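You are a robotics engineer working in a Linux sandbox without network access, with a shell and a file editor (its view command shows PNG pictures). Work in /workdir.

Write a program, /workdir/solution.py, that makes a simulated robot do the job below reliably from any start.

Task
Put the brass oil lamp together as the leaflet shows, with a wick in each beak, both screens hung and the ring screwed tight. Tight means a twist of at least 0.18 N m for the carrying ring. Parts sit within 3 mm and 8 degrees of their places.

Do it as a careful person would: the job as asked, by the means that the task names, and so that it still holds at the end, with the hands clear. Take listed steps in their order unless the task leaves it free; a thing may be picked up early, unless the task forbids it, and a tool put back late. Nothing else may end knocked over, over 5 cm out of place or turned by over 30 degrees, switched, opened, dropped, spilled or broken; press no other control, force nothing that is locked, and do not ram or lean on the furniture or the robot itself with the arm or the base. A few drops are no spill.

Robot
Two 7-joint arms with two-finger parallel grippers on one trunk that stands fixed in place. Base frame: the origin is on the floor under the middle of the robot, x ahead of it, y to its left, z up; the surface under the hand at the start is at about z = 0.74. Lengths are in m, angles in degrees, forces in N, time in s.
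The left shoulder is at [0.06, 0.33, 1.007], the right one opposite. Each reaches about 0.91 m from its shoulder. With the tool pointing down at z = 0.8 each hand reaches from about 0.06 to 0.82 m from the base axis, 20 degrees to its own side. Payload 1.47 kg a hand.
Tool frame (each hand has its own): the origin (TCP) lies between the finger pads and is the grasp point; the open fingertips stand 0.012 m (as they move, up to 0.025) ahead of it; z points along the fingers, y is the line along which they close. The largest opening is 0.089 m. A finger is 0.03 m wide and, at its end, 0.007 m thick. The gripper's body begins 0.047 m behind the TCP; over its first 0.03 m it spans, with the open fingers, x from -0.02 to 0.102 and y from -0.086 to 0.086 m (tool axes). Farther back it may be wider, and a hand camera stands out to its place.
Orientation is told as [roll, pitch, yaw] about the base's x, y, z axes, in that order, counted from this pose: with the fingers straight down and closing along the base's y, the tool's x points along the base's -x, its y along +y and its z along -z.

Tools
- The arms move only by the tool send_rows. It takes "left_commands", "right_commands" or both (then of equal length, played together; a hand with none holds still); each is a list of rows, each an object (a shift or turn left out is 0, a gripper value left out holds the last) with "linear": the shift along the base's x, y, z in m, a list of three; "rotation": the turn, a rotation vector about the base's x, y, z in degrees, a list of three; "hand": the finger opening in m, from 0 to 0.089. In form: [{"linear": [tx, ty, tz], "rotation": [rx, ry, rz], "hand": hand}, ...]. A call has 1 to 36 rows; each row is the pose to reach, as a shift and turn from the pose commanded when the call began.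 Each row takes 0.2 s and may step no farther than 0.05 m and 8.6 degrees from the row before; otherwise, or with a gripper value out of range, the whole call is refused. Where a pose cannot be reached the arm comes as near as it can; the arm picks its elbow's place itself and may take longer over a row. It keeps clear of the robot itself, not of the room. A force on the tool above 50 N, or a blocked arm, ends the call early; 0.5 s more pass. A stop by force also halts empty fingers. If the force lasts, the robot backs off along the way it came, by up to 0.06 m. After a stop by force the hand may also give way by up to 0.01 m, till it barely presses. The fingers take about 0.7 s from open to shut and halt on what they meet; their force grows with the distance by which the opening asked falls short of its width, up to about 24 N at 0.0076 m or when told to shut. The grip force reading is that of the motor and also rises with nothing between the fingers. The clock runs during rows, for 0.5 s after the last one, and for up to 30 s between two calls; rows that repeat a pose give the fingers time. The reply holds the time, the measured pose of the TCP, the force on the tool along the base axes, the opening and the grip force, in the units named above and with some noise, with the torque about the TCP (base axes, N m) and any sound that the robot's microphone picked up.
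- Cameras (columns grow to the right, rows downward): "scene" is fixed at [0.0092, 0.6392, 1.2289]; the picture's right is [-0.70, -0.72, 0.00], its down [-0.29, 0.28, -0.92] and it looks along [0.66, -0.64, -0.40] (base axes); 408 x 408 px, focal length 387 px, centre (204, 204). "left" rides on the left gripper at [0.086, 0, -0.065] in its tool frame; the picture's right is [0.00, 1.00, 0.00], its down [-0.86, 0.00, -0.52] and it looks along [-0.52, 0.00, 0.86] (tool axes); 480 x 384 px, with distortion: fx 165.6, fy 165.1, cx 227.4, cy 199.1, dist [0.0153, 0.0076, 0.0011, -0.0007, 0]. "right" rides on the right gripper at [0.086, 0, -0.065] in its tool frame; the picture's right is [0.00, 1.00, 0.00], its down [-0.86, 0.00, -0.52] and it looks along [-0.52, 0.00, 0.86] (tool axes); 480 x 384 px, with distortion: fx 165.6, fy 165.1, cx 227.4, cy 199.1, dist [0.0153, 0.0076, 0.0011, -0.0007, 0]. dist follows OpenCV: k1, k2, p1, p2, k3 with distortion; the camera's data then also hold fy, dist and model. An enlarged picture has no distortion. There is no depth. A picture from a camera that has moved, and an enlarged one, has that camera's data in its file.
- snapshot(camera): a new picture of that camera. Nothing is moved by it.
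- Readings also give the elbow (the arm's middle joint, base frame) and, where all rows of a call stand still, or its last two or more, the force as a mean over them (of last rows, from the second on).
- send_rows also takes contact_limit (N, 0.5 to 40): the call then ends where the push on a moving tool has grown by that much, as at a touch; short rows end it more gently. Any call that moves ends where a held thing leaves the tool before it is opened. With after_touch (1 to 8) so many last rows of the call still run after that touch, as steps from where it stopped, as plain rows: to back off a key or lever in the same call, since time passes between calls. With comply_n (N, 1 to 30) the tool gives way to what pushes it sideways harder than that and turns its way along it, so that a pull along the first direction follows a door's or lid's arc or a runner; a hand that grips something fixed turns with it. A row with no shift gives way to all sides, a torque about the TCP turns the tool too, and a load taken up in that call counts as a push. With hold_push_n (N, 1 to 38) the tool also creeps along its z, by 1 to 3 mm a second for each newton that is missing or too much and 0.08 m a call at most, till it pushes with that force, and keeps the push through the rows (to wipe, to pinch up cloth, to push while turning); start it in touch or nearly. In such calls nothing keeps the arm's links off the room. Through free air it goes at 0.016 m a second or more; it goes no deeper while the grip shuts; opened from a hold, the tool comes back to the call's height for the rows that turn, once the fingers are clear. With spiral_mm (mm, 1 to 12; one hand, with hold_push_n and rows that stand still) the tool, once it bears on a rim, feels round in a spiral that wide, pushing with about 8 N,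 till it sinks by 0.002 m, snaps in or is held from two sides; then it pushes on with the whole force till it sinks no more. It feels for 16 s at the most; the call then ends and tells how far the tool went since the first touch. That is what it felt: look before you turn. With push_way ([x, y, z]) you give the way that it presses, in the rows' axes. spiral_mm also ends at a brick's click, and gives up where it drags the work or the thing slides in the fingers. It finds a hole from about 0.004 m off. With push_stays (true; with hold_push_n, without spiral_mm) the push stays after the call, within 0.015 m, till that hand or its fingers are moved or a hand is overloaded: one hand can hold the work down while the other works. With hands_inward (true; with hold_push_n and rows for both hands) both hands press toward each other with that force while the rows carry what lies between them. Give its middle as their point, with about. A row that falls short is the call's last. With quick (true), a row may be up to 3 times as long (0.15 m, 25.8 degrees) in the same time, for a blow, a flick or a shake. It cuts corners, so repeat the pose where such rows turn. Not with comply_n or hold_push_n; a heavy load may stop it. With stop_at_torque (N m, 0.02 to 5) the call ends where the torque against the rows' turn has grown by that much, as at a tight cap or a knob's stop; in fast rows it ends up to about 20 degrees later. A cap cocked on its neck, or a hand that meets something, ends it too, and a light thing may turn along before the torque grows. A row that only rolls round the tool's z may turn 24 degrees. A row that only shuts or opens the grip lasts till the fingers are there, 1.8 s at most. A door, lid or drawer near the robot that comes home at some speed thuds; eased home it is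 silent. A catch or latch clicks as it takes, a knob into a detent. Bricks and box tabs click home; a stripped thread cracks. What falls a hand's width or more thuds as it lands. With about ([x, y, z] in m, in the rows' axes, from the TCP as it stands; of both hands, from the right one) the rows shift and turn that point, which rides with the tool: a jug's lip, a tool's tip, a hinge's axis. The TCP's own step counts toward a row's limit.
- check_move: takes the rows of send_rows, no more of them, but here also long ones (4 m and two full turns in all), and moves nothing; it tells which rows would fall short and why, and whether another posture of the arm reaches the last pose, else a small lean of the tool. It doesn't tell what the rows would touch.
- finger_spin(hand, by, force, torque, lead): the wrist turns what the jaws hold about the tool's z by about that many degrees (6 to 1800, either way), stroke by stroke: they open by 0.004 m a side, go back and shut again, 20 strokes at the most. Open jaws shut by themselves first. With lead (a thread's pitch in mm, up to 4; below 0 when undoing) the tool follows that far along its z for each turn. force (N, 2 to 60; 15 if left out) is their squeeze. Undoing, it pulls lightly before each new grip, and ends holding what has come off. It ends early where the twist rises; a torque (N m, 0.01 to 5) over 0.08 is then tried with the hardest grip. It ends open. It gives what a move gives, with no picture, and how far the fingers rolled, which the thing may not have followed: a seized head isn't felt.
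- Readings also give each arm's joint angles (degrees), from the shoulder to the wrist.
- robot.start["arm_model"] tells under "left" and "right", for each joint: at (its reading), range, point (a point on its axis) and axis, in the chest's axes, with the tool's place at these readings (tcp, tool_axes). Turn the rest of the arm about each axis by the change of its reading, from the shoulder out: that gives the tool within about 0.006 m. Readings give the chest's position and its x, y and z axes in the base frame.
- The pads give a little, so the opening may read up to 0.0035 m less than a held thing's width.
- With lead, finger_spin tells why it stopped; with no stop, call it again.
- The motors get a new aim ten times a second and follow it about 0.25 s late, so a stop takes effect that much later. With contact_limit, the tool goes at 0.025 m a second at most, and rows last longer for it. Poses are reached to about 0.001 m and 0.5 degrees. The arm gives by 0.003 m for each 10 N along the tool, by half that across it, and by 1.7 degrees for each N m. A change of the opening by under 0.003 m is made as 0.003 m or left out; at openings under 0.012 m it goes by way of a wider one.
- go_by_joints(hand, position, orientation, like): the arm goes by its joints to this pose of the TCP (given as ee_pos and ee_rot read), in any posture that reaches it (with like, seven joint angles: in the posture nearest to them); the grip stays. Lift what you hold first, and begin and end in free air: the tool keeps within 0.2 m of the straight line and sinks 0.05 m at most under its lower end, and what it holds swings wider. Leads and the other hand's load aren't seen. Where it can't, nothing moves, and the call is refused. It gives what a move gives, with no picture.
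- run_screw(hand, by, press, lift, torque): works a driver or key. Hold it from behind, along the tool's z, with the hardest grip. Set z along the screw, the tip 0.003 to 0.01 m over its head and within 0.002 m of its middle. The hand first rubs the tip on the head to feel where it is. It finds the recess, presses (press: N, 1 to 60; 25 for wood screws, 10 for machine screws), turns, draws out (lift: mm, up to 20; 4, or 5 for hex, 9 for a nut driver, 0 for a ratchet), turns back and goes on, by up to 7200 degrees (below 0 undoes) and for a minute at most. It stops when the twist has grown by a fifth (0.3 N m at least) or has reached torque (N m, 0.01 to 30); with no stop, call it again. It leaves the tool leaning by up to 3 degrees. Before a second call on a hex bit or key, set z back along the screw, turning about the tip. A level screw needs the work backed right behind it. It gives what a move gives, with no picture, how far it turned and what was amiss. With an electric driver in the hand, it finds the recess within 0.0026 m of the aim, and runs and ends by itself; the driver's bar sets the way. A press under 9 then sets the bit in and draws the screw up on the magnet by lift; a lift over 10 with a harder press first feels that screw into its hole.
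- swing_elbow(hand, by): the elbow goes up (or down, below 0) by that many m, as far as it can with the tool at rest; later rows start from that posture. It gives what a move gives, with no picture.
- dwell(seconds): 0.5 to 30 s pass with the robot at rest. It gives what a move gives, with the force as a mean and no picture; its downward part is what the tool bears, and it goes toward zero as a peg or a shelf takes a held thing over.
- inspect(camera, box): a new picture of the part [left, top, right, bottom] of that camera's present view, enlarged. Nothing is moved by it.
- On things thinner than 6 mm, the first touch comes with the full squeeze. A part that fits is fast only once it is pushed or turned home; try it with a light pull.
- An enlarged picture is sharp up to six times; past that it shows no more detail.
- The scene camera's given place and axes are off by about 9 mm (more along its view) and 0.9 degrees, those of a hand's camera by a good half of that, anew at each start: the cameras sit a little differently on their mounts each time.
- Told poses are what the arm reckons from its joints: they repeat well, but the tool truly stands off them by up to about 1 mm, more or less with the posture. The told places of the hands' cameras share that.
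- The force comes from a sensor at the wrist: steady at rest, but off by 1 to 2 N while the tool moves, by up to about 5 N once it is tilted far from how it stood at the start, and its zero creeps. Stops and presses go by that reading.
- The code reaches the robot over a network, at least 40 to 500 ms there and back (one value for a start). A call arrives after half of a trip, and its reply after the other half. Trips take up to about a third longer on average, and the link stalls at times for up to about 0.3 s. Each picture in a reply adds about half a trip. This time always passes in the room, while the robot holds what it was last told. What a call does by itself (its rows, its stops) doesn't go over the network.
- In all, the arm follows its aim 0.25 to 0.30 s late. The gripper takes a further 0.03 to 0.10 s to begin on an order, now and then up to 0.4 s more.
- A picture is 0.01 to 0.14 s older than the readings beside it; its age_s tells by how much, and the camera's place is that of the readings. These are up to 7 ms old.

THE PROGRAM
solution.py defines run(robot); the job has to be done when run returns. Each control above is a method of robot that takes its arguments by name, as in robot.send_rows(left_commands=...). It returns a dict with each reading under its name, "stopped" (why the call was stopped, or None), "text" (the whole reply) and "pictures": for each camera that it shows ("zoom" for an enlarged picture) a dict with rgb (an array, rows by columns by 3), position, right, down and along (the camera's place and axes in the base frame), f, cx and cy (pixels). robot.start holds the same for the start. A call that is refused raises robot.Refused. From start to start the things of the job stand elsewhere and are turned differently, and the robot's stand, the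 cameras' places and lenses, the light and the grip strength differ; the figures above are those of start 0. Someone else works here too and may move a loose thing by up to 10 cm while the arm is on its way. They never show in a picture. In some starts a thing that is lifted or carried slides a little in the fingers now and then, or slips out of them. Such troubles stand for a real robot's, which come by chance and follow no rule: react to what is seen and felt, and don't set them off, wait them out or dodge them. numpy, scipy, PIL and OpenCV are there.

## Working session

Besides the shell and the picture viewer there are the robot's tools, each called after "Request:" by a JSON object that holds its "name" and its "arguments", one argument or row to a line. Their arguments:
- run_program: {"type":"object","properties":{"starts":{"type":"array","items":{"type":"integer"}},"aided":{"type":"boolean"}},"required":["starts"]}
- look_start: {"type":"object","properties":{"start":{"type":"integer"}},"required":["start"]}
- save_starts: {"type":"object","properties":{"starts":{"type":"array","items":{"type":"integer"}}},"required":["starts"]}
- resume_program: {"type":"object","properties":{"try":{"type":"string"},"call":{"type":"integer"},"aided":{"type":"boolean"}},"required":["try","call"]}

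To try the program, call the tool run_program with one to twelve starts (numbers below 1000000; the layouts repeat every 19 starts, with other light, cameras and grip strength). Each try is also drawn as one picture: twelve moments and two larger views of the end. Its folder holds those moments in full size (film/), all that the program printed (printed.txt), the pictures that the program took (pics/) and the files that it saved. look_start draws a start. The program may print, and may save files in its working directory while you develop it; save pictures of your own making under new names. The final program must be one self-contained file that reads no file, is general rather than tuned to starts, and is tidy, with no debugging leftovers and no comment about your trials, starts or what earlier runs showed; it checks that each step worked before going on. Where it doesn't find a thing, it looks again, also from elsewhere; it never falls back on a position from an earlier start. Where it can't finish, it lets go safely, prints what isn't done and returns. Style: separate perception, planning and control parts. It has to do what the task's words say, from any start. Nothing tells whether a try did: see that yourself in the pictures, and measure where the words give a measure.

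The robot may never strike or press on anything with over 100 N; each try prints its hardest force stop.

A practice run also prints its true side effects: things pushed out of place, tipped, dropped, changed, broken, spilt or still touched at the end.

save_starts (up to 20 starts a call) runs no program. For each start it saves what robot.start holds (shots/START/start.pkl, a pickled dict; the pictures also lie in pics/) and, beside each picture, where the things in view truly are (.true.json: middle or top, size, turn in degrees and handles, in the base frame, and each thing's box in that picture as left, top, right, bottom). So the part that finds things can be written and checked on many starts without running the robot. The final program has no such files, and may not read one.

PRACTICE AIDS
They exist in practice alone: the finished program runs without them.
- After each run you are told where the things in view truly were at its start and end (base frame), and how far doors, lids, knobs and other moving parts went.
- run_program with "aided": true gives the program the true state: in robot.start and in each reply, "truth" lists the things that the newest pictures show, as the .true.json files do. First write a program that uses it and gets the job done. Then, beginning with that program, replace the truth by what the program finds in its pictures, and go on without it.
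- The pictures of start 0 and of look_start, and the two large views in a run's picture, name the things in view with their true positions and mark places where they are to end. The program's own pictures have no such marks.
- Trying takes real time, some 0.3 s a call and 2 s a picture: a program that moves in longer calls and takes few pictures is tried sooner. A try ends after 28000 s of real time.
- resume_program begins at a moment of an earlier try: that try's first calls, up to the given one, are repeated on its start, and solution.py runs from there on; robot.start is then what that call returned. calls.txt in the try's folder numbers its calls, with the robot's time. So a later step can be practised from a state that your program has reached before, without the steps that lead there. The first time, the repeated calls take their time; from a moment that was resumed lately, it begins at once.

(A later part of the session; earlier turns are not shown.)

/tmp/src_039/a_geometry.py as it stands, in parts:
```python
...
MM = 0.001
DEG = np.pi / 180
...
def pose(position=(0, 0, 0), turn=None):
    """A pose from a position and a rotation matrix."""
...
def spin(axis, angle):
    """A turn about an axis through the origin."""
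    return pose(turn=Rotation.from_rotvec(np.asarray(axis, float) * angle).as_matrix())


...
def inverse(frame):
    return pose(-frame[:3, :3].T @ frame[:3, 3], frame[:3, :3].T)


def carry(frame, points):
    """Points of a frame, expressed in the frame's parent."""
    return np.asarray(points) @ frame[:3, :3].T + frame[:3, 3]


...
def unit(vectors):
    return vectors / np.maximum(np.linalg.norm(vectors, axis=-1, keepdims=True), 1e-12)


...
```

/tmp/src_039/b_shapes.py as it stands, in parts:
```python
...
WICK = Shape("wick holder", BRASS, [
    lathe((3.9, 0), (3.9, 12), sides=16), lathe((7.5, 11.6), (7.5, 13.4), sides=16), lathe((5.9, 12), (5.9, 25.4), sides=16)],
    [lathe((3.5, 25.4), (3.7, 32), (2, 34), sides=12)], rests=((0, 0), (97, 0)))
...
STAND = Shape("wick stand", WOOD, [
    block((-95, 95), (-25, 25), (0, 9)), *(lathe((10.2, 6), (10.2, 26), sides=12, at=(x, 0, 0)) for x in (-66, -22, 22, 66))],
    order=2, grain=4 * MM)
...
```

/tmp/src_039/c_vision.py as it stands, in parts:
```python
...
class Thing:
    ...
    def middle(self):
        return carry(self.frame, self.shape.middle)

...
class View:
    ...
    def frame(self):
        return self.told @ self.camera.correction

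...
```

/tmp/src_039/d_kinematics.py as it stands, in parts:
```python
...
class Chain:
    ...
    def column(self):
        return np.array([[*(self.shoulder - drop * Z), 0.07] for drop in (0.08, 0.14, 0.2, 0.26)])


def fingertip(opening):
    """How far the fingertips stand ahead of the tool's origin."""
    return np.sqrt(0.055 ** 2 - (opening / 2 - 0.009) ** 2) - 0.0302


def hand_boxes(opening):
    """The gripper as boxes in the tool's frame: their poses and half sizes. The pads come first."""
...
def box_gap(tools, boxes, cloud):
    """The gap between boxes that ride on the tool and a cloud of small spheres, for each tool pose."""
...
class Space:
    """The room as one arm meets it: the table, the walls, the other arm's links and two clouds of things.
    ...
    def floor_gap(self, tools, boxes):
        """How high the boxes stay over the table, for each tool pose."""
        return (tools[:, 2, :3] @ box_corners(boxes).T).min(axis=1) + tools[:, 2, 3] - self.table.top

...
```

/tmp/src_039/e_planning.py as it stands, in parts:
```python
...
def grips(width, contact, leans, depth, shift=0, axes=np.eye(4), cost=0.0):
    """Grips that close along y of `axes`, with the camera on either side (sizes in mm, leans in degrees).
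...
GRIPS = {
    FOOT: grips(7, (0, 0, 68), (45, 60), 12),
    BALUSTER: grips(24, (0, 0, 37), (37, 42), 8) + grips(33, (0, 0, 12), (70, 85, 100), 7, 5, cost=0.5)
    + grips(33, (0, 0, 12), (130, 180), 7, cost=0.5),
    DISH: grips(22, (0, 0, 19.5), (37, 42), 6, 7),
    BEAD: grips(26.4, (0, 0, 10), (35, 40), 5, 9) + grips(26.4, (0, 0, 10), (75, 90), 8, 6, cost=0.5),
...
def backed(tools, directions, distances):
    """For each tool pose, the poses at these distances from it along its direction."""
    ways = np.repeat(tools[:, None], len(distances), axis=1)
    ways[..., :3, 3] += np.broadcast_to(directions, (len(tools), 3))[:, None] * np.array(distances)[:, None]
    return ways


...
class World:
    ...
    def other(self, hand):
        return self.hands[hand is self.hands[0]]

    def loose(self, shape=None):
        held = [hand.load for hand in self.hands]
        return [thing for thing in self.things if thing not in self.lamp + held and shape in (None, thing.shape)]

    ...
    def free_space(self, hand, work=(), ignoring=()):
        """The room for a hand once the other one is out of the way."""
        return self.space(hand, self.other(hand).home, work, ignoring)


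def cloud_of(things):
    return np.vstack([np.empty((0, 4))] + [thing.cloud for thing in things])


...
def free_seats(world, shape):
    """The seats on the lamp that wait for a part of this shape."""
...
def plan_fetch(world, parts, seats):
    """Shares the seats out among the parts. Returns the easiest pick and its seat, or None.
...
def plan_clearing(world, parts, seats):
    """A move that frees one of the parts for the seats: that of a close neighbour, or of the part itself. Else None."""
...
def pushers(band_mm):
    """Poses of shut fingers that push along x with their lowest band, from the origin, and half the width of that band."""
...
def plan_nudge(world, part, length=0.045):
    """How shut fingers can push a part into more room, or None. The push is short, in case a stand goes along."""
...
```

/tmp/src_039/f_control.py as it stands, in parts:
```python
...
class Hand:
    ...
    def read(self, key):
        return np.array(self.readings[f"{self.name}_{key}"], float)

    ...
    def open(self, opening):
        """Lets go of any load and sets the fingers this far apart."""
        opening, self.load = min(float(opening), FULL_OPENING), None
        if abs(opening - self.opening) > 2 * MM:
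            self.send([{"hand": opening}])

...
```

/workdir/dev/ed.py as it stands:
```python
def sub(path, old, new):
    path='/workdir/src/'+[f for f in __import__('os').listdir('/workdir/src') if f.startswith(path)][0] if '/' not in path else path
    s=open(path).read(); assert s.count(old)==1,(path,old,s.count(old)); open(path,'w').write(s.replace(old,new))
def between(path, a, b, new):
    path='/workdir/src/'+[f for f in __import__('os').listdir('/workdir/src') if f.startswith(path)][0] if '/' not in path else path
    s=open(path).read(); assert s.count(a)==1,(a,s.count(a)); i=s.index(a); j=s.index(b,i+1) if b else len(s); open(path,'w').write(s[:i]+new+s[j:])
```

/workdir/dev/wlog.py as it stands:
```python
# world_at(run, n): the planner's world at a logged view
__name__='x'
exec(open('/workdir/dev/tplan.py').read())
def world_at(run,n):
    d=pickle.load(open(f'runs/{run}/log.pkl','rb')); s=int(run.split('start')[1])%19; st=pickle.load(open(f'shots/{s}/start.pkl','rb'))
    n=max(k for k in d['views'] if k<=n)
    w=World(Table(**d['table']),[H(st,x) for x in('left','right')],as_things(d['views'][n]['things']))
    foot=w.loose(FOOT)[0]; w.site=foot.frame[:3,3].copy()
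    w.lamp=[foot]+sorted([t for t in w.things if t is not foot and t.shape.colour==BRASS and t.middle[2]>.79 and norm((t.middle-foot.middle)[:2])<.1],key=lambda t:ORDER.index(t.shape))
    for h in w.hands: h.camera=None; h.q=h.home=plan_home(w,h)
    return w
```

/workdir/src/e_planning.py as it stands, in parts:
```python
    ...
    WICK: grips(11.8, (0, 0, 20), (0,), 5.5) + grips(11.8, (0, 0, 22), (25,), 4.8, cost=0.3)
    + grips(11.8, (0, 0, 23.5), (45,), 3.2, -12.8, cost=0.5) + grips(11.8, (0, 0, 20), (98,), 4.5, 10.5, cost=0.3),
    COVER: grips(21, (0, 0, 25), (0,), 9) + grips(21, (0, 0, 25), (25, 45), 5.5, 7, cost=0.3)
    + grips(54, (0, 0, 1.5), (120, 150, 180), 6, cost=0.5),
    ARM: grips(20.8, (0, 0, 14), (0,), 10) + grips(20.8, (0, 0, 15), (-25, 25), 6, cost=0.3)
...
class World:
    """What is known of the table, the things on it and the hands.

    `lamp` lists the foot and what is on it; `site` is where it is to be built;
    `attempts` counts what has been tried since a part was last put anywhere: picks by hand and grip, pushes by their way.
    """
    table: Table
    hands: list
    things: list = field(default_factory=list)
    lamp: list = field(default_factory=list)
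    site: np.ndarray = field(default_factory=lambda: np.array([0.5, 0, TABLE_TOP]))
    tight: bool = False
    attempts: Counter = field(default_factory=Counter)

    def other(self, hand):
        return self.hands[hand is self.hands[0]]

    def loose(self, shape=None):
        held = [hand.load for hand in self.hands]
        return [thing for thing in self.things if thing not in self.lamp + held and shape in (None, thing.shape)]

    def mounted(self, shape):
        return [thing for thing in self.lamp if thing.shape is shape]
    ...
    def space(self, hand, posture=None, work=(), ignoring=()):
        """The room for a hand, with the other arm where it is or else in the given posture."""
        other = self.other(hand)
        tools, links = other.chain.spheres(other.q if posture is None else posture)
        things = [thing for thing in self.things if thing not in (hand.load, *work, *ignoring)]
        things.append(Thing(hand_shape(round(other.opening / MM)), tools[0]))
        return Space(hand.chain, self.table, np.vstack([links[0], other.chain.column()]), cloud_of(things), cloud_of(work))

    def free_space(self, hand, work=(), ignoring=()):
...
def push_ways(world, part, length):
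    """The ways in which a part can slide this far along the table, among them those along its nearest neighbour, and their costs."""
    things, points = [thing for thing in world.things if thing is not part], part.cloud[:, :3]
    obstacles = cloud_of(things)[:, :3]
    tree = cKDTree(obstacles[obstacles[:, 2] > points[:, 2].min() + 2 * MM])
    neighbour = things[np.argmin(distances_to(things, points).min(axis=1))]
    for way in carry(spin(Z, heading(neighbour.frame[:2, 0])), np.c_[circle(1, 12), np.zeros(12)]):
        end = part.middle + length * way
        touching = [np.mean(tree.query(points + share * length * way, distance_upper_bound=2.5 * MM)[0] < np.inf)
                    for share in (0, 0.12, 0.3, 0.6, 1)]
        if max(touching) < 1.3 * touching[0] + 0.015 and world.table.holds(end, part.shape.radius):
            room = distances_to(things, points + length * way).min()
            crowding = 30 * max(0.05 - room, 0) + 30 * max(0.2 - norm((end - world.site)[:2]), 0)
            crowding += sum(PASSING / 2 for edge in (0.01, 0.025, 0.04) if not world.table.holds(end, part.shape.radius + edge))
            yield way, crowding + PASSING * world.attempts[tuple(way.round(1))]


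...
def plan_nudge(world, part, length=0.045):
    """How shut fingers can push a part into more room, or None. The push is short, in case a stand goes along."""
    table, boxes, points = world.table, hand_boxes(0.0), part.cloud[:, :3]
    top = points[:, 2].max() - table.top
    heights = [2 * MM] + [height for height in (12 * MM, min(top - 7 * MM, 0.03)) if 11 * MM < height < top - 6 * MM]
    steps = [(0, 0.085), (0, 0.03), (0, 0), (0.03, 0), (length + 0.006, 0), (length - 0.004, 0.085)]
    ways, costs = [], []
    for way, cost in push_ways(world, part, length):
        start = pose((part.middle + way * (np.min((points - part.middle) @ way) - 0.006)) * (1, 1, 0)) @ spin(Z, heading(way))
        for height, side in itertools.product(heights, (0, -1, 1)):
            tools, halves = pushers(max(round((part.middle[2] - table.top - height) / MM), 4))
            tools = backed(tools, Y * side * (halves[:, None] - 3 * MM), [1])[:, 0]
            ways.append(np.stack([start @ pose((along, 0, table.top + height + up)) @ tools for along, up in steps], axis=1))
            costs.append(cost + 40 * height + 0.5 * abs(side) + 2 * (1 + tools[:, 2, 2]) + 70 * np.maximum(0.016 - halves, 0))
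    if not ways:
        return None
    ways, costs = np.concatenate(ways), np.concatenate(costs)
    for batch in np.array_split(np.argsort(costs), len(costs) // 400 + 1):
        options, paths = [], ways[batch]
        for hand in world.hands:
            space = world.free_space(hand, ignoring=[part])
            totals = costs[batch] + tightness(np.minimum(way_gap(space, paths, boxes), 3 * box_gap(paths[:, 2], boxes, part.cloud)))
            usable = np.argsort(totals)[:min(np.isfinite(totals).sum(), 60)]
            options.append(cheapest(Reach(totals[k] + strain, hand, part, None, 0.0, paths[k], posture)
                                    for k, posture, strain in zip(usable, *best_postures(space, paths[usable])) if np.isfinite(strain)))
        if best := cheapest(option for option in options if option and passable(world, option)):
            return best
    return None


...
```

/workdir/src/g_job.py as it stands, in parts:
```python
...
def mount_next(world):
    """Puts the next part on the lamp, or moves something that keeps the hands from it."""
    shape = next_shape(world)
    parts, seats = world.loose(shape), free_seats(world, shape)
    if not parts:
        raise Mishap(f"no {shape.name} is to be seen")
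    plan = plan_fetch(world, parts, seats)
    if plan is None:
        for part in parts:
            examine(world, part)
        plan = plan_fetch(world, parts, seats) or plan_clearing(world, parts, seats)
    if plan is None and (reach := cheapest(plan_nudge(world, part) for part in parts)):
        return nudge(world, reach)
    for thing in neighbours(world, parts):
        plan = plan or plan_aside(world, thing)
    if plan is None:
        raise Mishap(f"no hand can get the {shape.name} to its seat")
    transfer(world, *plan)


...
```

```bash
cd /workdir && for r in 035_start112:415 035_start131:321 035_start150:417 034_start93:419 034_start74:362; do echo $r; n=${r#*:}; tail -n +$n runs/${r%:*}/log.txt | grep -v zoom | head -32 | grep -v "^  .*joints\|rivals" | cut -c1-190 | head -16; done; cat src/d_kinematics.py | sed -n 120,272p; sed -n 196,226p src/e_planning.py >/dev/null; sed -n 285,325p src/e_planning.py
```

```text
035_start112:415
REST#67 wick holder n4 [ 437.1 -350.2  757.8] t97 m0.66 [([0.437, -0.35, 0.759], 97)]
STOCK missing [] holder[ 437.1 -350.2  757.8]t97
MOUNT_NEXT wick holder
REST#68 wick holder n4 [ 436.9 -350.3  757.9] t97 m0.68 [([0.437, -0.35, 0.759], 97)]
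PLAN_CLEARING 
NUDGE <right grip [] cost 3.4 at [ 459.4 -359.8  871.8] z[-0.7  0.  -0.7]> 
  333 t664 r rows n=1 P[ 481.9 -342.7  906.7] F[0.2 0.3 0.1] T[-4.  4. -2.] g0.0 
  335 t672 r rows n=27 contact_limit=4 P[ 436.9 -321.4  786.4] F[ 0.2  0.6 -0.1] T[-7.  5.  3.] g0.0 
  336 t677 r rows n=19 contact_limit=8 P[ 464.1 -368.5  787. ] F[ 0.3  0.8 -0.1] T[-9.  7.  7.] g0.0 
  337 t679 r rows n=6 P[ 458.9 -359.5  872.2] F[ 0.1  0.7 -0.4] T[-8.  8.  5.] g0.0 
TAKE_STOCK 
  339 t683 r rows n=1 P[ 310.2 -379.7 1110. ] F[0.3 0.1 0.1] T[-2.  5. -2.] g88.9 
035_start131:321
REST#41 wick holder n4 [ 437.5 -349.3  759.3] t97 m0.62 [([0.437, -0.35, 0.759], 97)]
PICK <right grip [5] cost 1.8 at [ 458.  -339.9  774.9] z[-0.7 -0.6 -0.4]> 
  243 t473 r rows n=1 P[ 481.8 -342.2  907.3] F[-0.4  0.7 -0.1] T[-11.  -6.   2.] g27.9 
CONFIRM wick holder True d[ 0.6  1.2 -0. ] r[ 0.  -0.   0.3]
  246 t479 r rows n=11 contact_limit=4 P[ 458.8 -338.8  812.8] F[-0.2  1.3 -1. ] T[-27.  11.  19.] g27.9 
CONFIRM wick holder True d[0. 0. 0.] r[0. 0. 0.]
  248 t482 r rows n=12 contact_limit=4 P[ 458.2 -338.3  775.4] F[-0.2  1.7 -0.9] T[-29.  11.  23.] g27.9 
  249 t484 r rows n=1 P[ 458.2 -338.3  775.6] F[-0.6  1.9 -0.2] T[-29.  11.  24.] g12.0 
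  250 t486 r rows n=9 P[ 458.7 -338.9  859.7] F[-0.4  2.1 -1.3] T[-33.  13.  28.] g12.0 
PUT_ON <right grip [] cost 0.6 at [529.3 -55.5 906.2] z[-0.6  0.4 -0.7]> 
LOCATE#44 holder d[ 0.1 -0.4  1.1] r[ 0. -0. -0.] s0.79/53 | foot [-1.1  0.4] | font 0.2 
  254 t492 r rows n=9 P[528.5 -56.4 931.6] F[-1.1  0.4  0.7] T[-13. -21.   1.] g12.0 
LOCATE#45 holder d[-0.1 -0.1  0.1] r[ 0. -0. -0.] s0.88/62 | foot [-0.1  0.3] | font -0.1 
  257 t493 r rows n=2 P[528.5 -55.5 927.6] F[-1.3  0.3  0.6] T[-10. -21.  -1.] g12.0 
  258 t498 r rows n=27 contact_limit=4.5 P[529.1 -55.7 906.1] F[-0.8  0.2  2. ] T[-10. -20.   0.] g12.0 STOP stopped in row 23 (right hand): the force on the tool changed by as much as was a
  259 t499 r rows n=1 P[528.5 -56.1 906.2] F[-1.1  0.6  0.9] T[-13. -20.   2.] g27.6 
035_start150:417
REST#67 wick holder n4 [ 436.8 -350.2  758.8] t97 m0.63 [([0.437, -0.35, 0.759], 97)]
STOCK missing [] holder[ 436.8 -350.2  758.8]t97
MOUNT_NEXT wick holder
REST#68 wick holder n4 [ 436.9 -350.2  758.7] t97 m0.65 [([0.437, -0.35, 0.759], 97)]
PLAN_CLEARING 
NUDGE <right grip [] cost 3.3 at [ 459.4 -359.7  872.5] z[-0.7  0.  -0.7]> 
  336 t680 r rows n=1 P[ 481.9 -342.5  907.5] F[0.  0.5 0.1] T[-10.   0.  -1.] g0.0 
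  338 t688 r rows n=26 contact_limit=4 P[ 436.8 -320.7  787.9] F[ 0.8  0.1 -0.3] T[ 0. 14.  4.] g0.0 
  339 t693 r rows n=19 contact_limit=8 P[ 464.2 -368.3  787.2] F[ 0.5  0.2 -0.4] T[-2. 13.  4.] g0.0 
  340 t695 r rows n=6 P[ 459.7 -360.   872.9] F[ 0.6  0.3 -0.4] T[-2. 12.  5.] g0.0 
TAKE_STOCK 
  342 t699 r rows n=1 P[ 309.6 -380.6 1109.6] F[ 0.1  0.3 -0.1] T[-4.  0.  0.] g88.4 
034_start93:419
REST#61 wick holder n4 [ 435.1 -357.   759.9] t98 m0.63 [([0.436, -0.357, 0.759], 97)]
STOCK missing [] holder[ 435.1 -357.   759.9]t98
MOUNT_NEXT wick holder
REST#62 wick holder n4 [ 435.1 -357.   759.4] t98 m0.66 [([0.436, -0.357, 0.759], 97)]
PLAN_CLEARING 
NUDGE <right grip [] cost 2.7 at [ 474.5 -374.   873.4] z[ 0.   0.7 -0.7]> 
  338 t666 r rows n=1 P[ 479.7 -349.6  909. ] F[ 0.1 -0.1  0.6] T[2. 2. 0.] g0.0 
  340 t674 r rows n=27 contact_limit=4 P[ 404.2 -373.5  788.4] F[-0.4  0.   0.5] T[-4. -4. -4.] g0.0 
  341 t680 r rows n=27 contact_limit=8 P[ 484.6 -373.9  787.5] F[0.1 0.1 0.4] T[-5.  2.  2.] g0.0 
  342 t682 r rows n=6 P[ 474.2 -374.3  873.5] F[-0.1  0.2  0.6] T[-6.  0.  0.] g0.0 
TAKE_STOCK 
  344 t685 r rows n=1 P[ 310.5 -379.5 1110.3] F[ 0.  -0.2  0.5] T[3. 1. 0.] g88.8 
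034_start74:362
REST#48 wick holder n4 [ 437.1 -366.3  758.9] t98 m0.64 [([0.438, -0.366, 0.759], 97)]
STOCK missing [] holder[ 437.1 -366.3  758.9]t98
MOUNT_NEXT wick holder
PICK <right grip [5] cost 1.8 at [ 455.1 -358.6  778.1] z[-0.7 -0.5 -0.5]> 
  280 t604 r rows n=1 P[ 481.  -358.6  908.6] F[ 0.1 -0.4  0. ] T[4. 2. 2.] g19.2 
CONFIRM wick holder True d[ 1.1 -0.1 -0. ] r[ 0.  -0.   0.1]
  283 t611 r rows n=11 contact_limit=4 P[ 476.4 -342.4  806.8] F[ 0.2 -1.2  1. ] T[ 17.  -7. -13.] g19.2 
CONFIRM wick holder True d[ 0.1  0.3 -0. ] r[ 0.  -0.  -0.5]
  285 t615 r rows n=12 contact_limit=4 P[ 456.9 -358.6  777.8] F[ 0.  -1.3  0.6] T[ 13.  -4. -11.] g19.2 
  286 t616 r rows n=1 P[ 456.9 -358.5  777.9] F[ 0.2 -1.2  0.9] T[ 15.  -6. -12.] g11.6 
  287 t619 r rows n=9 P[ 502.9 -323.5  840.5] F[ 0.1 -1.3  0.6] T[ 15.  -7. -13.] g11.6 
PUT_ON <right grip [] cost 0.6 at [528.1 -44.  906.3] z[-0.6  0.4 -0.7]> 
LOCATE#51 holder d[-0.6  1.   0.1] r[-0. -0.  0.] s0.90/51 | foot [-1.7 -1.1] | font 0.0 
  291 t626 r rows n=10 P[527.1 -45.1 930.4] F[-0.5  0.4  0.5] T[ -9. -11.   2.] g11.6 
LOCATE#52 holder d[-0.2 -0.3 -0.2] r[-0. -0.  0.] s0.94/58 | foot [0.  0.8] | font 0.1 
  294 t628 r rows n=2 P[527.  -44.2 926.4] F[-0.3  0.2  0.3] T[-7. -7.  2.] g11.6 

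def hand_spheres(tools):
    centres = np.einsum("nij,kj->nki", tools[:, :3, :3], HAND_SPHERES[:, :3]) + tools[:, None, :3, 3]
    return np.concatenate([centres, np.tile(HAND_SPHERES[:, 3:], (len(tools), 1, 1))], axis=2)


@cache
def hand_shape(opening_mm):
    return Shape("hand", None, box_corners(hand_boxes(opening_mm * MM)).reshape(-1, 8, 3), grain=4 * MM)


def box_corners(boxes):
    poses, halves = boxes
    return ((CORNERS * halves[:, None]) @ np.swapaxes(poses[:, :3, :3], 1, 2) + poses[:, None, :3, 3]).reshape(-1, 3)


def box_gap(tools, boxes, cloud):
    """The gap between boxes that ride on the tool and a cloud of small spheres, for each tool pose."""
    poses, halves = boxes
    corners = box_corners(boxes)
    low, high = np.float32([corners.min(axis=0) - AMPLE, corners.max(axis=0) + AMPLE])[..., None]
    turns = np.float32(np.concatenate(poses[:, :3, :3], axis=1).T)
    shifts, halves = np.float32([np.einsum("bi,bij->bj", poses[:, :3, 3], poses[:, :3, :3]), halves])[..., None]
    middles, span = tools[:, :3, 3], norm(corners).max() + AMPLE
    gaps = np.full(len(tools), AMPLE)
    if len(tools) == 0 or len(cloud) == 0:
        return gaps
    cloud = cloud[np.all((cloud[:, :3] > middles.min(axis=0) - span) & (cloud[:, :3] < middles.max(axis=0) + span), axis=1)]
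    points = cloud[:, :3].T.astype(np.float32)
    for i, tool in enumerate(tools.astype(np.float32)):
        local = tool[:3, :3].T @ (points - tool[:3, 3:])
        inside = np.flatnonzero(np.all((local > low) & (local < high), axis=0))
        if len(inside):
            beyond = np.maximum(abs((turns @ local[:, inside]).reshape(len(poses), 3, -1) - shifts) - halves, 0)
            gaps[i] = min(AMPLE, (np.sqrt((beyond ** 2).sum(axis=1).min(axis=0)) - cloud[inside, 3]).min())
    return gaps


class Space:
    """The room as one arm meets it: the table, the walls, the other arm's links and two clouds of things.

    `work` is what the hand is meant to come close to; gaps to it count threefold.
    """

    def __init__(self, chain, table, other_arm, things, work):
        self.chain, self.table, self.other_arm, self.things, self.work = chain, table, other_arm, things, work
        self.tree = cKDTree(np.vstack([things, work])[::11, :3])

    def wall_gap(self, points):
        return np.minimum(points[..., 1] - self.table.right, self.table.back - points[..., 0]) - 0.012

    def floor_gap(self, tools, boxes):
        """How high the boxes stay over the table, for each tool pose."""
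        return (tools[:, 2, :3] @ box_corners(boxes).T).min(axis=1) + tools[:, 2, 3] - self.table.top

    def hand_gap(self, tools, boxes):
        """The gap between the boxes and the things and walls, for each tool pose."""
        walls = self.wall_gap(box_corners(boxes) @ np.swapaxes(tools[:, :3, :3], 1, 2) + tools[:, None, :3, 3])
        return np.min([walls.min(axis=1), box_gap(tools, boxes, self.things), 3 * box_gap(tools, boxes, self.work)], axis=0)

    def arm_gap(self, q):
        """The gap between the arm's links and everything else, the robot included, for each posture."""
        tools, links = self.chain.spheres(q)
        hand = hand_spheres(tools)
        own = np.concatenate([links[:, :4], np.tile(self.chain.column(), (len(links), 1, 1))], axis=1)
        room = np.minimum(self.wall_gap(links), links[..., 2] - self.table.top) - links[..., 3]
        things = self.tree.query(links[:, 2:, :3], eps=0.03, distance_upper_bound=0.14)[0] - links[:, 2:, 3] - 0.008
        gaps = [room.min(axis=1), things.min(axis=1),
                sphere_gap(hand, self.other_arm) - 0.02, sphere_gap(links, self.other_arm) - 0.02,
                sphere_gap(links, self.other_arm[:3]) - 0.07,  # the robot keeps wide of the other shoulder
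                sphere_gap(np.concatenate([hand, links[:, 10:]], axis=1), own) + 0.02,
                sphere_gap(hand[:, 5:], links[:, 5:10]) + 0.01]
        return np.minimum(np.min(gaps, axis=0), AMPLE)


def sphere_gap(a, b):
    """The least gap between two sets of spheres, for each set of the stack a."""
    return (norm(a[:, :, None, :3] - b[..., None, :, :3]) - a[..., 3:] - b[..., None, :, 3]).min(axis=(1, 2))


def joint_way(a, b, stride=2.5 * DEG):
    """Postures along the straight way in joint space; the outer joints move the hand less."""
    count = int(np.max(abs(b - a) * (1, 1, 0.8, 0.8, 0.5, 0.5, 0.3)) / stride) + 2
    return np.linspace(a, b, count)


def effort(a, b):
    return norm((b - a) * (1, 1, 0.8, 0.8, 0.5, 0.5, 0.35))


def plan_travel(space, start, goal, boxes):
    """Postures that lead from start to goal by straight joint moves through free space, or None."""
    chain = space.chain
    ends = np.array([start, goal])
    tools = chain.forward(ends)[0]

    def clearance(frames):
        return np.minimum(space.hand_gap(frames, boxes), space.floor_gap(frames, boxes))

    hand_ends, arm_ends = clearance(tools), space.arm_gap(ends)

    def free(a, b):
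        way = joint_way(a, b)
        way_tools = chain.forward(way)[0]
        apart = norm(way_tools[:, None, :3, 3] - tools[:, :3, 3])
        need = np.minimum((hand_ends - 0.002 + 0.25 * apart).min(axis=1), 0.025)
        return (np.all(space.arm_gap(way) > min(arm_ends.min() - 0.004, 0.005))
                and np.all(clearance(way_tools) > need))

    if free(start, goal):
        return [goal]
    seeds = np.array([start, goal, (2 * start + goal) / 3, (start + 2 * goal) / 3])
    seed_tools = chain.forward(seeds)[0]
    nodes, random = [start, goal], np.random.default_rng(0)
    for height in (0.12, 0.2, 0.28, 0.36):
        for pull in (0, 0.12):
            lifted = seed_tools.copy()
            lifted[:, 2, 3] = np.maximum(lifted[:, 2, 3], space.table.top + height)
            lifted[:, :3, 3] -= pull * unit((lifted[:, :3, 3] - chain.shoulder) * (1, 1, 0))
            nodes.extend(chain.track(seeds, lifted, rounds=8)[0])
    for back in (0.06, 0.12):
        nodes.extend(chain.track(ends, tools @ pose(-back * Z), rounds=8)[0])
    upright = np.radians([0, -10, 0, 100, 0, 85, 0]) + seeds * (1, 0, 1, 0, 0, 0, 1)
    nodes.extend(upright)
    nodes.extend(upright[random.integers(4, size=40)] + random.normal(size=(40, 7)) * 0.35)
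    nodes = np.array(nodes)
    usable = (chain.slack(nodes) > -3 * DEG) & (space.arm_gap(nodes) > 0.005)
    stops = chain.forward(nodes)[0]
    usable &= (clearance(stops) > 0.02) & (stops[:, 0, 3] > 0.18) & (stops[:, 2, 3] < chain.shoulder[2] + 0.3)
    nodes = np.vstack([ends, nodes[2:][usable[2:]]])
    costs, proven = effort(nodes[:, None], nodes) + 0.25, set()
    for _ in range(150):
        route = cheapest_route(costs)
        if route is None:
            return None
        for leg in zip(route, route[1:]):
            if leg not in proven and not free(*nodes[list(leg)]):
                costs[leg] = costs[leg[::-1]] = np.inf
                break
            proven.add(leg)
        else:
            return list(nodes[route[1:]])
    return None


def cheapest_route(costs):
    """The cheapest sequence of nodes from node 0 to node 1, or None."""
    before = shortest_path(costs, indices=0, return_predecessors=True)[1]
    route = [1]
    while route[0] > 0:
        route.insert(0, int(before[route[0]]))
    return route if route[0] == 0 else None

        return plan_place(hand, room(hand, None), shape, seat, grip)

    @cache
    def gets_to(reach):
        return passable(world, reach)

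    def route(part, seat):
        picks, best, least = [], None, NO_WAY
        for grip in sorted(GRIPS[shape], key=lambda grip: grip.cost):
            if least < GOOD_ENOUGH + 2 * grip.cost:
                break
            for option in filter(None, (pick(hand, part, grip) for hand in world.hands)):
                picks.append(option)
                onward = option.cost < least and place(option.hand, seat, grip)
                if onward and option.cost + onward.cost < least and gets_to(option):
                    best, least = option, option.cost + onward.cost
        for option in sorted(picks, key=lambda option: option.cost)[:8]:
            if option.cost + PASSING < least and gets_to(option):
                onward = [place(world.other(option.hand), seat, grip) for grip in GRIPS[shape]]
                if plan_meeting(world, option.hand, part, option.grip, onward):
                    return option.cost + PASSING, option
        return least, best

    routes = [[route(part, seat) for seat in seats] for part in parts]
    costs = np.array([[cost for cost, _ in row] for row in routes])
    i, j = min(zip(*linear_sum_assignment(costs)), key=lambda pair: costs[pair])
    return (routes[i][j][1], seats[j]) if costs[i, j] < NO_WAY else None


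def mating_grips(shape, held, onward):
    """How the other hand can take a held part, clear of the hand that holds it: (cost, place, way in the part's frame)."""
    holding = Thing(hand_shape(round(held.width / MM)), held.tool).cloud
    parting = np.vstack([Thing(hand_shape(round((held.width + SPARES[1][0]) / MM)), held.tool @ pose(-back * Z)).cloud
                         for back in (0, 0.015, 0.04)])
    options = []
    for place in filter(None, onward):
        tools = symmetries(shape) @ place.grip.tool
        ways = backed(tools, -tools[:, :3, 2], (0.085, 0.04, 0.015, 0))
        open_hand = hand_boxes(place.grip.width + SPARES[0][0])
        gaps = box_gap(ways.reshape(-1, 4, 4), open_hand, holding).reshape(len(ways), -1).min(axis=1)
        gaps = np.minimum(gaps, box_gap(tools, hand_boxes(place.grip.width), np.vstack([holding, parting])))
```

```bash
cd /workdir && export OMP_NUM_THREADS=1 OPENBLAS_NUM_THREADS=1 && sed -n 88,120p src/d_kinematics.py; cat > /tmp/t207.py <<'E'
exec(open('/workdir/dev/wlog.py').read())
G={'old45':grips(11.8, (0, 0, 23.5), (45,), 3.2, -12.8),'old98':grips(11.8, (0, 0, 20), (98,), 4.5, 10.5)}
for L in (25,35,45,55,65): G[f'e{L}']=grips(11.8,(0,0,23.5),(L,),3.0,-12.8)
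for L in (20,30,40): G[f'm{L}']=grips(11.8,(0,0,23.5),(L,),2.5,-11)
for L in (75,98,115): G[f'p{L}']=grips(11.8,(0,0,23),(L,),3.5,12.5)
for L in (75,98,115): G[f'q{L}']=grips(11.8,(0,0,23),(L,),3.5,-12.5)
for L in (80,100,120,135,150): G[f's{L}']=grips(7.8,(0,0,3),(L,),2.8,12.5)
for L in (80,100,120,135,150): G[f't{L}']=grips(7.8,(0,0,3),(L,),2.8,-12.5)
for n in (237,300):
    w=world_at('039_start207',n); p=w.loose(WICK)[0]; s=w.loose(STAND)[0]
    sp=w.free_space(w.hands[1],[p])
    for k,gs in G.items():
        out=[]
        for spare in (.008,.005):
          best=(-1,)
          for g in gs:
            tools=p.frame@np.array([spin(Z,a*DEG) for a in range(0,360,5)])@g.tool; tools=tools[tools[:,2,2]<-.25]
            if not len(tools): continue
            B=hand_boxes(g.width+spare)
            gaps=np.minimum(box_gap(tools,B,sp.things),sp.floor_gap(tools,B)+MM); i=np.argmax(gaps)
            best=max(best,(round(gaps[i]*1000,1),round(tools[i,2,2],2),round(3000*box_gap(tools[i:i+1],B,sp.work)[0],1)))
          out.append(tuple(map(float,best)))
        g=gs[0]; B=hand_boxes(g.width)
        line=np.c_[np.zeros(69),np.zeros(69),np.arange(69)*.5*MM]; loc=carry(inverse(g.tool),line); m=(abs(loc[:,0])<.015)&(loc[:,2]<fingertip(g.width))
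        print(n,k,out,'covers',line[m,2].min()*1000,line[m,2].max()*1000)
E
python3 /tmp/t207.py
```

```text
            for i, radius in enumerate(radii):
                spheres.append(np.c_[a + (b - a) * i / (len(radii) - 1), np.full(len(a), radius)])
        return tools, np.stack(spheres, axis=1)

    def column(self):
        return np.array([[*(self.shoulder - drop * Z), 0.07] for drop in (0.08, 0.14, 0.2, 0.26)])


def fingertip(opening):
    """How far the fingertips stand ahead of the tool's origin."""
    return np.sqrt(0.055 ** 2 - (opening / 2 - 0.009) ** 2) - 0.0302


def hand_boxes(opening):
    """The gripper as boxes in the tool's frame: their poses and half sizes. The pads come first."""
    half, tip = opening / 2 / MM, fingertip(opening) / MM
    finger = [(16, half, half + 7, tip - 41, tip), (9, half + 7, half + 14, tip - 45, tip - 6),
              (14, half + 2, half + 24, tip - 62, tip - 41), (8, half + 18, half + 47, tip - 98, tip - 54),
              (14, 13 + max(half - 11, 0) / 2, half + 14, -50, tip - 50)]
    spans = [((-x, x), sorted((side * y0, side * y1)), (z0, z1)) for x, y0, y1, z0, z1 in finger for side in (1, -1)]
    spans += [((-23, 23), (-51, 51), (-62, -47)), ((-28, 28), (-51, 51), (-90, -62)),
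              ((-36, 36), (-50, 50), (-150, -90)), ((-56, -28), (-17, 17), (-116, -79))]
    spans = np.array(spans) * MM
    poses = [pose(middle) for middle in spans.mean(axis=2)]
    poses += [pose((0.088, 0, -0.079)) @ spin(Y, -31 * DEG), pose((0.056, 0, -0.103)) @ spin(Y, -33 * DEG)]
    halves = np.vstack([np.diff(spans)[..., 0] / 2, (0.015, 0.015, 0.015), (0.028, 0.007, 0.005)])
    return np.array(poses), halves


HAND_SPHERES = np.array([(0, 0, -0.115, 0.065), (0, 0.04, -0.06, 0.05), (0, -0.04, -0.06, 0.05), (0, 0.035, -0.005, 0.035),
                         (0, -0.035, -0.005, 0.035), (0.088, 0, -0.079, 0.028), (0.055, 0, -0.1, 0.025)])


237 old45 [(0.8, -0.42, 10.1), (1.7, -0.42, 5.6)] covers 19.0 26.5
237 old98 [(-0.5, -0.65, 9.3), (-1.0, -1.0, 4.6)] covers 15.5 34.0
237 e25 [(-0.6, -0.26, 10.3), (-0.6, -0.26, 5.8)] covers 20.5 28.5
237 e35 [(-0.6, -0.4, 10.3), (-0.6, -0.4, 5.8)] covers 20.0 27.0
237 e45 [(1.0, -0.42, 10.1), (1.8, -0.42, 5.6)] covers 19.5 26.5
237 e55 [(1.5, -0.51, 8.0), (2.4, -0.46, 4.0)] covers 18.5 26.000000000000004
237 e65 [(3.2, -0.53, 6.4), (2.8, -0.53, 1.9)] covers 16.5 25.500000000000004
237 m20 [(-1.0,), (-1.0,)] covers 21.0 34.0
237 m30 [(-0.6, -0.35, 10.1), (-0.6, -0.35, 5.6)] covers 21.0 31.0
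237 m40 [(0.5, -0.47, 10.3), (0.6, -0.47, 5.8)] covers 20.5 29.500000000000004
237 p75 [(-1.0, -0.93, 10.1), (-1.0, -0.93, 5.6)] covers 20.5 34.0
237 p98 [(1.9, -0.65, 10.2), (1.5, -0.71, 5.6)] covers 20.5 34.0
237 p115 [(2.1, -0.63, 10.2), (2.3, -0.63, 5.7)] covers 20.5 31.0
237 q75 [(1.5, -0.65, 6.4), (1.5, -0.65, 1.9)] covers 9.5 25.500000000000004
237 q98 [(-1.0, -1.0, 5.3), (-1.0, -1.0, 0.8)] covers 0.0 25.500000000000004
237 q115 [(-1.0, -0.95, 5.3), (-1.0, -0.95, 0.8)] covers 0.0 25.500000000000004
237 s80 [(-1.0, -0.96, -0.7), (-0.6, -0.78, -1.9)] covers 0.5 30.5
237 s100 [(-0.3, -0.82, -0.2), (0.7, -0.82, -1.9)] covers 0.5 19.0
237 s120 [(1.3, -0.8, 0.0), (1.7, -0.8, -1.9)] covers 0.5 8.5
237 s135 [(1.4, -0.71, 2.2), (2.1, -0.74, 0.0)] covers 0.0 6.500000000000001
237 s150 [(1.6, -0.56, 7.2), (2.3, -0.56, 4.6)] covers 0.0 6.0
237 t80 [(0.7, -0.83, 10.2), (0.2, -0.83, 5.7)] covers 0.0 5.5
237 t100 [(-1.0, -1.0, 10.1), (-1.0, -1.0, 5.6)] covers 0.0 5.5
237 t120 [(-1.0, -0.92, 10.1), (-1.0, -0.92, 5.6)] covers 0.0 5.5
237 t135 [(-1.0, -0.78, 10.1), (-1.0, -0.78, 5.6)] covers 0.0 6.500000000000001
237 t150 [(-1.0,), (-1.0,)] covers 0.0 6.0
300 old45 [(0.6, -0.57, 9.9), (0.8, -0.57, 5.6)] covers 19.0 26.5
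300 old98 [(-1.0, -1.0, 9.0), (-1.0, -1.0, 4.6)] covers 15.5 34.0
300 e25 [(1.5, -0.29, 10.3), (1.8, -0.3, 5.9)] covers 20.5 28.5
300 e35 [(1.0, -0.43, 10.1), (1.5, -0.45, 5.8)] covers 20.0 27.0
300 e45 [(0.7, -0.55, 10.1), (1.0, -0.57, 5.6)] covers 19.5 26.5
300 e55 [(-0.2, -0.67, 8.1), (0.2, -0.67, 5.2)] covers 18.5 26.000000000000004
300 e65 [(-0.6, -0.73, 6.4), (-0.6, -0.73, 2.6)] covers 16.5 25.500000000000004
300 m20 [(-1.0,), (-1.0,)] covers 21.0 34.0
300 m30 [(1.5, -0.37, 10.3), (1.7, -0.37, 5.8)] covers 21.0 31.0
300 m40 [(1.5, -0.5, 10.1), (1.6, -0.52, 5.8)] covers 20.5 29.500000000000004
300 p75 [(0.9, -0.91, 10.4), (1.5, -0.92, 5.7)] covers 20.5 34.0
300 p98 [(1.4, -0.98, 10.4), (1.8, -0.98, 5.9)] covers 20.5 34.0
300 p115 [(0.7, -0.92, 10.3), (0.9, -0.92, 5.8)] covers 20.5 31.0
300 q75 [(-1.0, -0.93, 5.3), (-1.0, -0.93, 0.8)] covers 9.5 25.500000000000004
300 q98 [(-1.0, -1.0, 5.3), (-1.0, -1.0, 0.8)] covers 0.0 25.500000000000004
300 q115 [(-1.0, -0.95, 5.3), (-1.0, -0.95, 0.8)] covers 0.0 25.500000000000004
300 s80 [(-1.0, -0.96, -0.7), (-1.0, -0.96, -1.9)] covers 0.5 30.5
300 s100 [(-1.0, -1.0, -0.7), (-1.0, -1.0, -1.9)] covers 0.5 19.0
300 s120 [(-1.0, -0.92, 1.5), (-1.0, -0.92, -1.9)] covers 0.5 8.5
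300 s135 [(-1.0, -0.79, 4.5), (-1.0, -0.79, 0.3)] covers 0.0 6.500000000000001
300 s150 [(-1.0, -0.6, 7.5), (-1.0, -0.6, 5.3)] covers 0.0 6.0
300 t80 [(-1.0, -0.96, 10.1), (-1.0, -0.96, 5.6)] covers 0.0 5.5
300 t100 [(-1.0, -1.0, 10.1), (-1.0, -1.0, 5.6)] covers 0.0 5.5
300 t120 [(-1.0, -0.92, 10.1), (-1.0, -0.92, 5.6)] covers 0.0 5.5
300 t135 [(-1.0, -0.79, 10.1), (-1.0, -0.79, 5.6)] covers 0.0 6.500000000000001
300 t150 [(-1.0,), (-1.0,)] covers 0.0 6.0
```

```bash
cd /workdir && export OMP_NUM_THREADS=1 OPENBLAS_NUM_THREADS=1 && cat > /tmp/e.py <<'E'
exec(open('/workdir/dev/ed.py').read())
sub('e_','''grips(11.8, (0, 0, 20), (98,), 4.5, 10.5, cost=0.3),
''','''grips(11.8, (0, 0, 20), (98,), 4.5, 10.5, cost=0.3)
    + grips(11.8, (0, 0, 23.5), (30, 65), 3.2, -12.8, cost=0.7) + grips(11.8, (0, 0, 23), (98, 115), 3.5, 12.5, cost=0.7),
''')
sub('e_','''pushes by their way.
    """''','''pushes by their way.
    `daring` is how much closer than usual a hand may pass other things.
    """''')
sub('e_','''    attempts: Counter = field(default_factory=Counter)
''','''    attempts: Counter = field(default_factory=Counter)
    daring: float = 0.0
''')
sub('e_','''        return Space(hand.chain, self.table, np.vstack([links[0], other.chain.column()]), cloud_of(things), cloud_of(work))
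''','''        cloud = cloud_of(things) - (0, 0, 0, self.daring)
        return Space(hand.chain, self.table, np.vstack([links[0], other.chain.column()]), cloud, cloud_of(work))
''')
sub('e_','''            crowding = 30 * max(0.05 - room, 0) + 30''','''            crowding = 2 * (room < 3 * MM) + 30 * max(0.05 - room, 0) + 30''')
sub('e_','''        for height, side in itertools.product(heights, (0, -1, 1)):
            tools, halves = pushers(max(round((part.middle[2] - table.top - height) / MM), 4))
            tools = backed(tools, Y * side * (halves[:, None] - 3 * MM), [1])[:, 0]
''','''        for height, side in itertools.product(heights, (0, -1, 1, -2, 2)):
            tools, halves = pushers(max(round((part.middle[2] - table.top - height) / MM), 4))
            tools = backed(tools, Y * np.sign(side) * (halves[:, None] + (5 * abs(side) - 8) * MM), [1])[:, 0]
''')
sub('e_','''0.5 * abs(side) + 2''','''0.5 * side ** 2 + 2''')
sub('g_','''        plan = plan_fetch(world, parts, seats) or plan_clearing(world, parts, seats)
''','''        plan = plan_fetch(world, parts, seats) or plan_clearing(world, parts, seats)
        plan = plan or plan_fetch(replace(world, daring=1.3 * MM), parts, seats)
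''')
E
python3 /tmp/e.py; cat > /tmp/t207.py <<'E'
exec(open('/workdir/dev/wlog.py').read())
rng=np.random.default_rng(0)
for run,n in (('039_start207',237),('039_start207',300),('035_start112',345),('034_start93',330),('034_start74',278)):
  for k in range(3):
    w=world_at(run,n); p=w.loose(WICK)[0]; s=w.loose(STAND)[0]; seats=free_seats(w,WICK)
    if k: p.frame=pose(rng.normal(size=3)*(.0008,.0008,.0004))@p.frame
    out=[]
    for dar in (0,1.3*MM):
        t0=time.time(); pl=plan_fetch(replace(w,daring=dar),[p],seats)
        out.append(pl and (pl[0].hand.name[0],GRIPS[WICK].index(pl[0].grip),round(float(pl[0].cost),1),round(pl[0].opening*1000),round(time.time()-t0)))
    if not k:
        r=plan_nudge(w,p); out.append(r and (round(float(r.cost),1),unit((r.way[3]-r.way[2])[:3,3])@s.frame[:3,:3]))
    print(run,n,carry(inverse(s.frame),p.middle)*1000,out,flush=True)
E
python3 /tmp/t207.py
```

```text
039_start207 237 [ 12.72 -21.47  18.65] [('r', 11, 1.9, 28, 1), ('r', 5, 1.6, 28, 1), (4.7, array([ 0.5 , -0.87, -0.  ]))]
039_start207 237 [ 12.6  -21.56  18.91] [('r', 11, 1.9, 28, 1), ('r', 5, 1.6, 28, 1)]
039_start207 237 [ 12.28 -21.49  18.79] [('r', 11, 1.9, 28, 1), ('r', 5, 1.6, 28, 1)]
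039_start207 300 [-10.36 -15.94  18.85] [None, ('r', 12, 1.7, 28, 1), (6.3, array([ 0., -1., -0.]))]
039_start207 300 [ -9.77 -17.09  18.57] [('r', 12, 1.9, 28, 1), ('r', 5, 2.0, 28, 1)]
039_start207 300 [-10.71 -14.87  18.86] [None, ('r', 12, 1.8, 28, 2)]
035_start112 345 [ 12.81 -21.34  17.91] [None, ('r', 13, 1.8, 28, 3), (4.9, array([-0.87, -0.5 ,  0.  ]))]
035_start112 345 [ 12.9  -19.48  17.41] [None, None]
035_start112 345 [ 12.46 -20.7   17.79] [None, ('r', 13, 1.9, 28, 2)]
034_start93 330 [  6.52 -18.75  19.85] [None, ('r', 5, 1.8, 28, 1), (4.0, array([-0., -1., -0.]))]
034_start93 330 [  7.3  -19.19  19.79] [('r', 11, 2.0, 28, 1), ('r', 5, 1.7, 28, 1)]
034_start93 330 [  5.83 -19.75  19.99] [('r', 11, 1.9, 28, 1), ('r', 7, 1.5, 28, 0)]
034_start74 278 [ -3.76 -20.38  19.11] [('r', 5, 1.8, 20, 0), ('r', 7, 1.4, 28, 0), (4.5, array([ 0., -1., -0.]))]
034_start74 278 [ -3.79 -21.1   18.81] [('r', 5, 1.8, 28, 0), ('r', 7, 1.3, 28, 1)]
034_start74 278 [ -4.02 -19.59  19.2 ] [('r', 5, 1.9, 20, 1), ('r', 7, 1.5, 28, 1)]
```

```bash
cd /workdir && export OMP_NUM_THREADS=1 OPENBLAS_NUM_THREADS=1 && grep -n "MISHAP\|STOCK m\|SEATED\|LAST_LOOK\|^LAMP" runs/039_start209/log.txt | sed -n 1,60p | cut -c1-150 | tail -40; grep -n -A8 "^LAST_LOOK" runs/039_start209/log.txt | cut -c1-150; grep -n -B6 "MISHAP" runs/039_start208/log.txt | cut -c1-150 | head -30
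```

```text
337:SEATED wick holder True d[0.1 0.  0. ] r[-0.2  0.2 -0. ] s1.00/16
365:LAMP#60 | foot [ 0.3 -0.6] | font -2.1 
366:SEATED wick holder None d[0. 0. 0.] r[0. 0. 0.] s0.00/0
396:LAMP#65 | foot [-0.6  1. ] | font 1.7 
397:SEATED wick holder True d[-0. -0. -0.] r[-0.   0.1 -0.2] s0.94/17
430:LAMP#70 | foot [ 0.1 -0.2] | font 0.4 
431:SEATED cover True d[ 0.6 -0.4 -0.6] r[-0.8 -0.7 -0.2] s0.94/62
462:LAMP#75 | foot [0.3 0.3] | font 0.0 | arm -0.3 
463:SEATED screen arm True d[ 0.   0.  -0.1] r[ 0.2 -0.2  0. ] s0.96/123
494:LAMP#80 | foot [ 0.1 -0.1] | font 0.0 | arm 0.5 
495:SEATED screen True d[-0.1 -0.7  0.1] r[-0.8  0.7 -0.1] s1.00/116
528:LAMP#85 | foot [ 0.4 -0.5] | font -0.1 | arm 0.7 
529:SEATED screen True d[ 0.4 -0.2 -0.1] r[ 0.1 -0.3 -0. ] s0.87/90
624:LAMP#90 | foot [0.2 0.3] | font -0.3 | arm -0.3 
625:SEATED carrying ring True d[ 0.2  0.3 -0.7] r[ 0.6 -0.3  0.5] s0.93/236
626:LAST_LOOK 
631:LAMP#91 | foot [-0.2  1.5] | font 0.2 | arm -0.5 
632:SEATED wick holder False d[ 0.  -0.  -0.1] r[-0. -0. -0.] s0.00/0
633:SEATED wick holder True d[-0.2 -0.1 -0.1] r[ 0. -0.  0.] s0.56/7
634:SEATED wick holder True d[-0.  -0.  -0.2] r[-0.   0.1 -0. ] s0.78/9
635:SEATED wick holder True d[-0.   0.  -0.1] r[-0.  -0.1  0. ] s0.88/8
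636:SEATED screen True d[ 0.5 -0.4 -0.9] r[ 0.2 -0.   0.9] s0.93/58
637:SEATED screen True d[-0.3  0.3 -0. ] r[-0.4 -0.6  1.7] s0.99/49
638:MISHAP in last_look the wick holder is not seen in its seat
671:LAMP#95 | foot [-0.7  1.2] | font 0.3 | arm -0.4 
672:SEATED wick holder False d[0. 0. 0.] r[0. 0. 0.] s0.00/0
719:STOCK missing ['wick holder']
721:MISHAP in mount_next no wick holder is to be seen
799:STOCK missing ['wick holder']
801:MISHAP in mount_next no wick holder is to be seen
879:STOCK missing ['wick holder']
881:MISHAP in mount_next no wick holder is to be seen
959:STOCK missing ['wick holder']
961:MISHAP in mount_next no wick holder is to be seen
1039:STOCK missing ['wick holder']
1041:MISHAP in mount_next no wick holder is to be seen
1119:STOCK missing ['wick holder']
1121:MISHAP in mount_next no wick holder is to be seen
1199:STOCK missing ['wick holder']
1201:MISHAP in mount_next no wick holder is to be seen
626:LAST_LOOK 
627-  477 t941 l joints  P[ 309.3  379.7 1110. ] F[ 0.1  0.3 -0.8] T[-8.  0.  0.] g21.6 
628-  478 t942 l rows n=1 P[ 310.1  380.2 1109.9] F[ 0.1  0.4 -0.7] T[-9.  0.  1.] g88.8 
629-  479 t942 l zoom [140, 171, 305, 303] 
630-  480 t942 r zoom [153, 185, 303, 305] 
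631-LAMP#91 | foot [-0.2  1.5] | font 0.2 | arm -0.5 
632-SEATED wick holder False d[ 0.  -0.  -0.1] r[-0. -0. -0.] s0.00/0
633-SEATED wick holder True d[-0.2 -0.1 -0.1] r[ 0. -0.  0.] s0.56/7
634-SEATED wick holder True d[-0.  -0.  -0.2] r[-0.   0.1 -0. ] s0.78/9
243-  187 t406 r rows n=1 P[453.6 -30.1 913.7] F[ 0.6 -0.2  0.7] T[ 3. 10. -1.] g27.8 
244-  188 t408 r rows n=6 P[453.4 -30.3 981. ] F[ 0.4 -0.1  0.1] T[3. 8. 0.] g27.8 
245-  189 t408 r zoom [100, 33, 335, 221] 
246-  190 t408 l zoom [188, 215, 268, 279] 
247-LAMP#30 | foot [0.4 0. ] | font -0.1 
248-SEATED wick holder False d[ 0.2  0.  -0.5] r[ 0.  -0.2  0. ] s0.20/27
249:MISHAP in put_on the wick holder is not seen in its seat
250:MISHAP in mount_next the wick holder is not seen in its seat
--
483-  362 t722 r rows n=1 P[549.9 -76.5 988.1] F[ 0.5 -0.9  0.6] T[ 0.  3. -2.] g18.5 
484-  363 t725 r joints  P[ 581.8 -169.4 1100. ] F[ 0.9 -0.4  0.4] T[ 2. 11.  2.] g18.5 
485-  364 t728 r joints  P[ 590.5 -572.9  886.3] F[0.1 0.8 0.8] T[-11.   8.  -6.] g18.5 
486-  365 t728 r zoom [181, 109, 311, 213] 
487-CONFIRM screen False d[0. 0. 0.] r[0. 0. 0.]
488-  366 t729 r rows n=1 P[ 590.6 -572.9  886. ] F[0.2 0.5 1. ] T[-5. 10. -4.] g18.5 
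489:MISHAP in pick the screen is not where it was
490:MISHAP in mount_next the screen is not where it was
```

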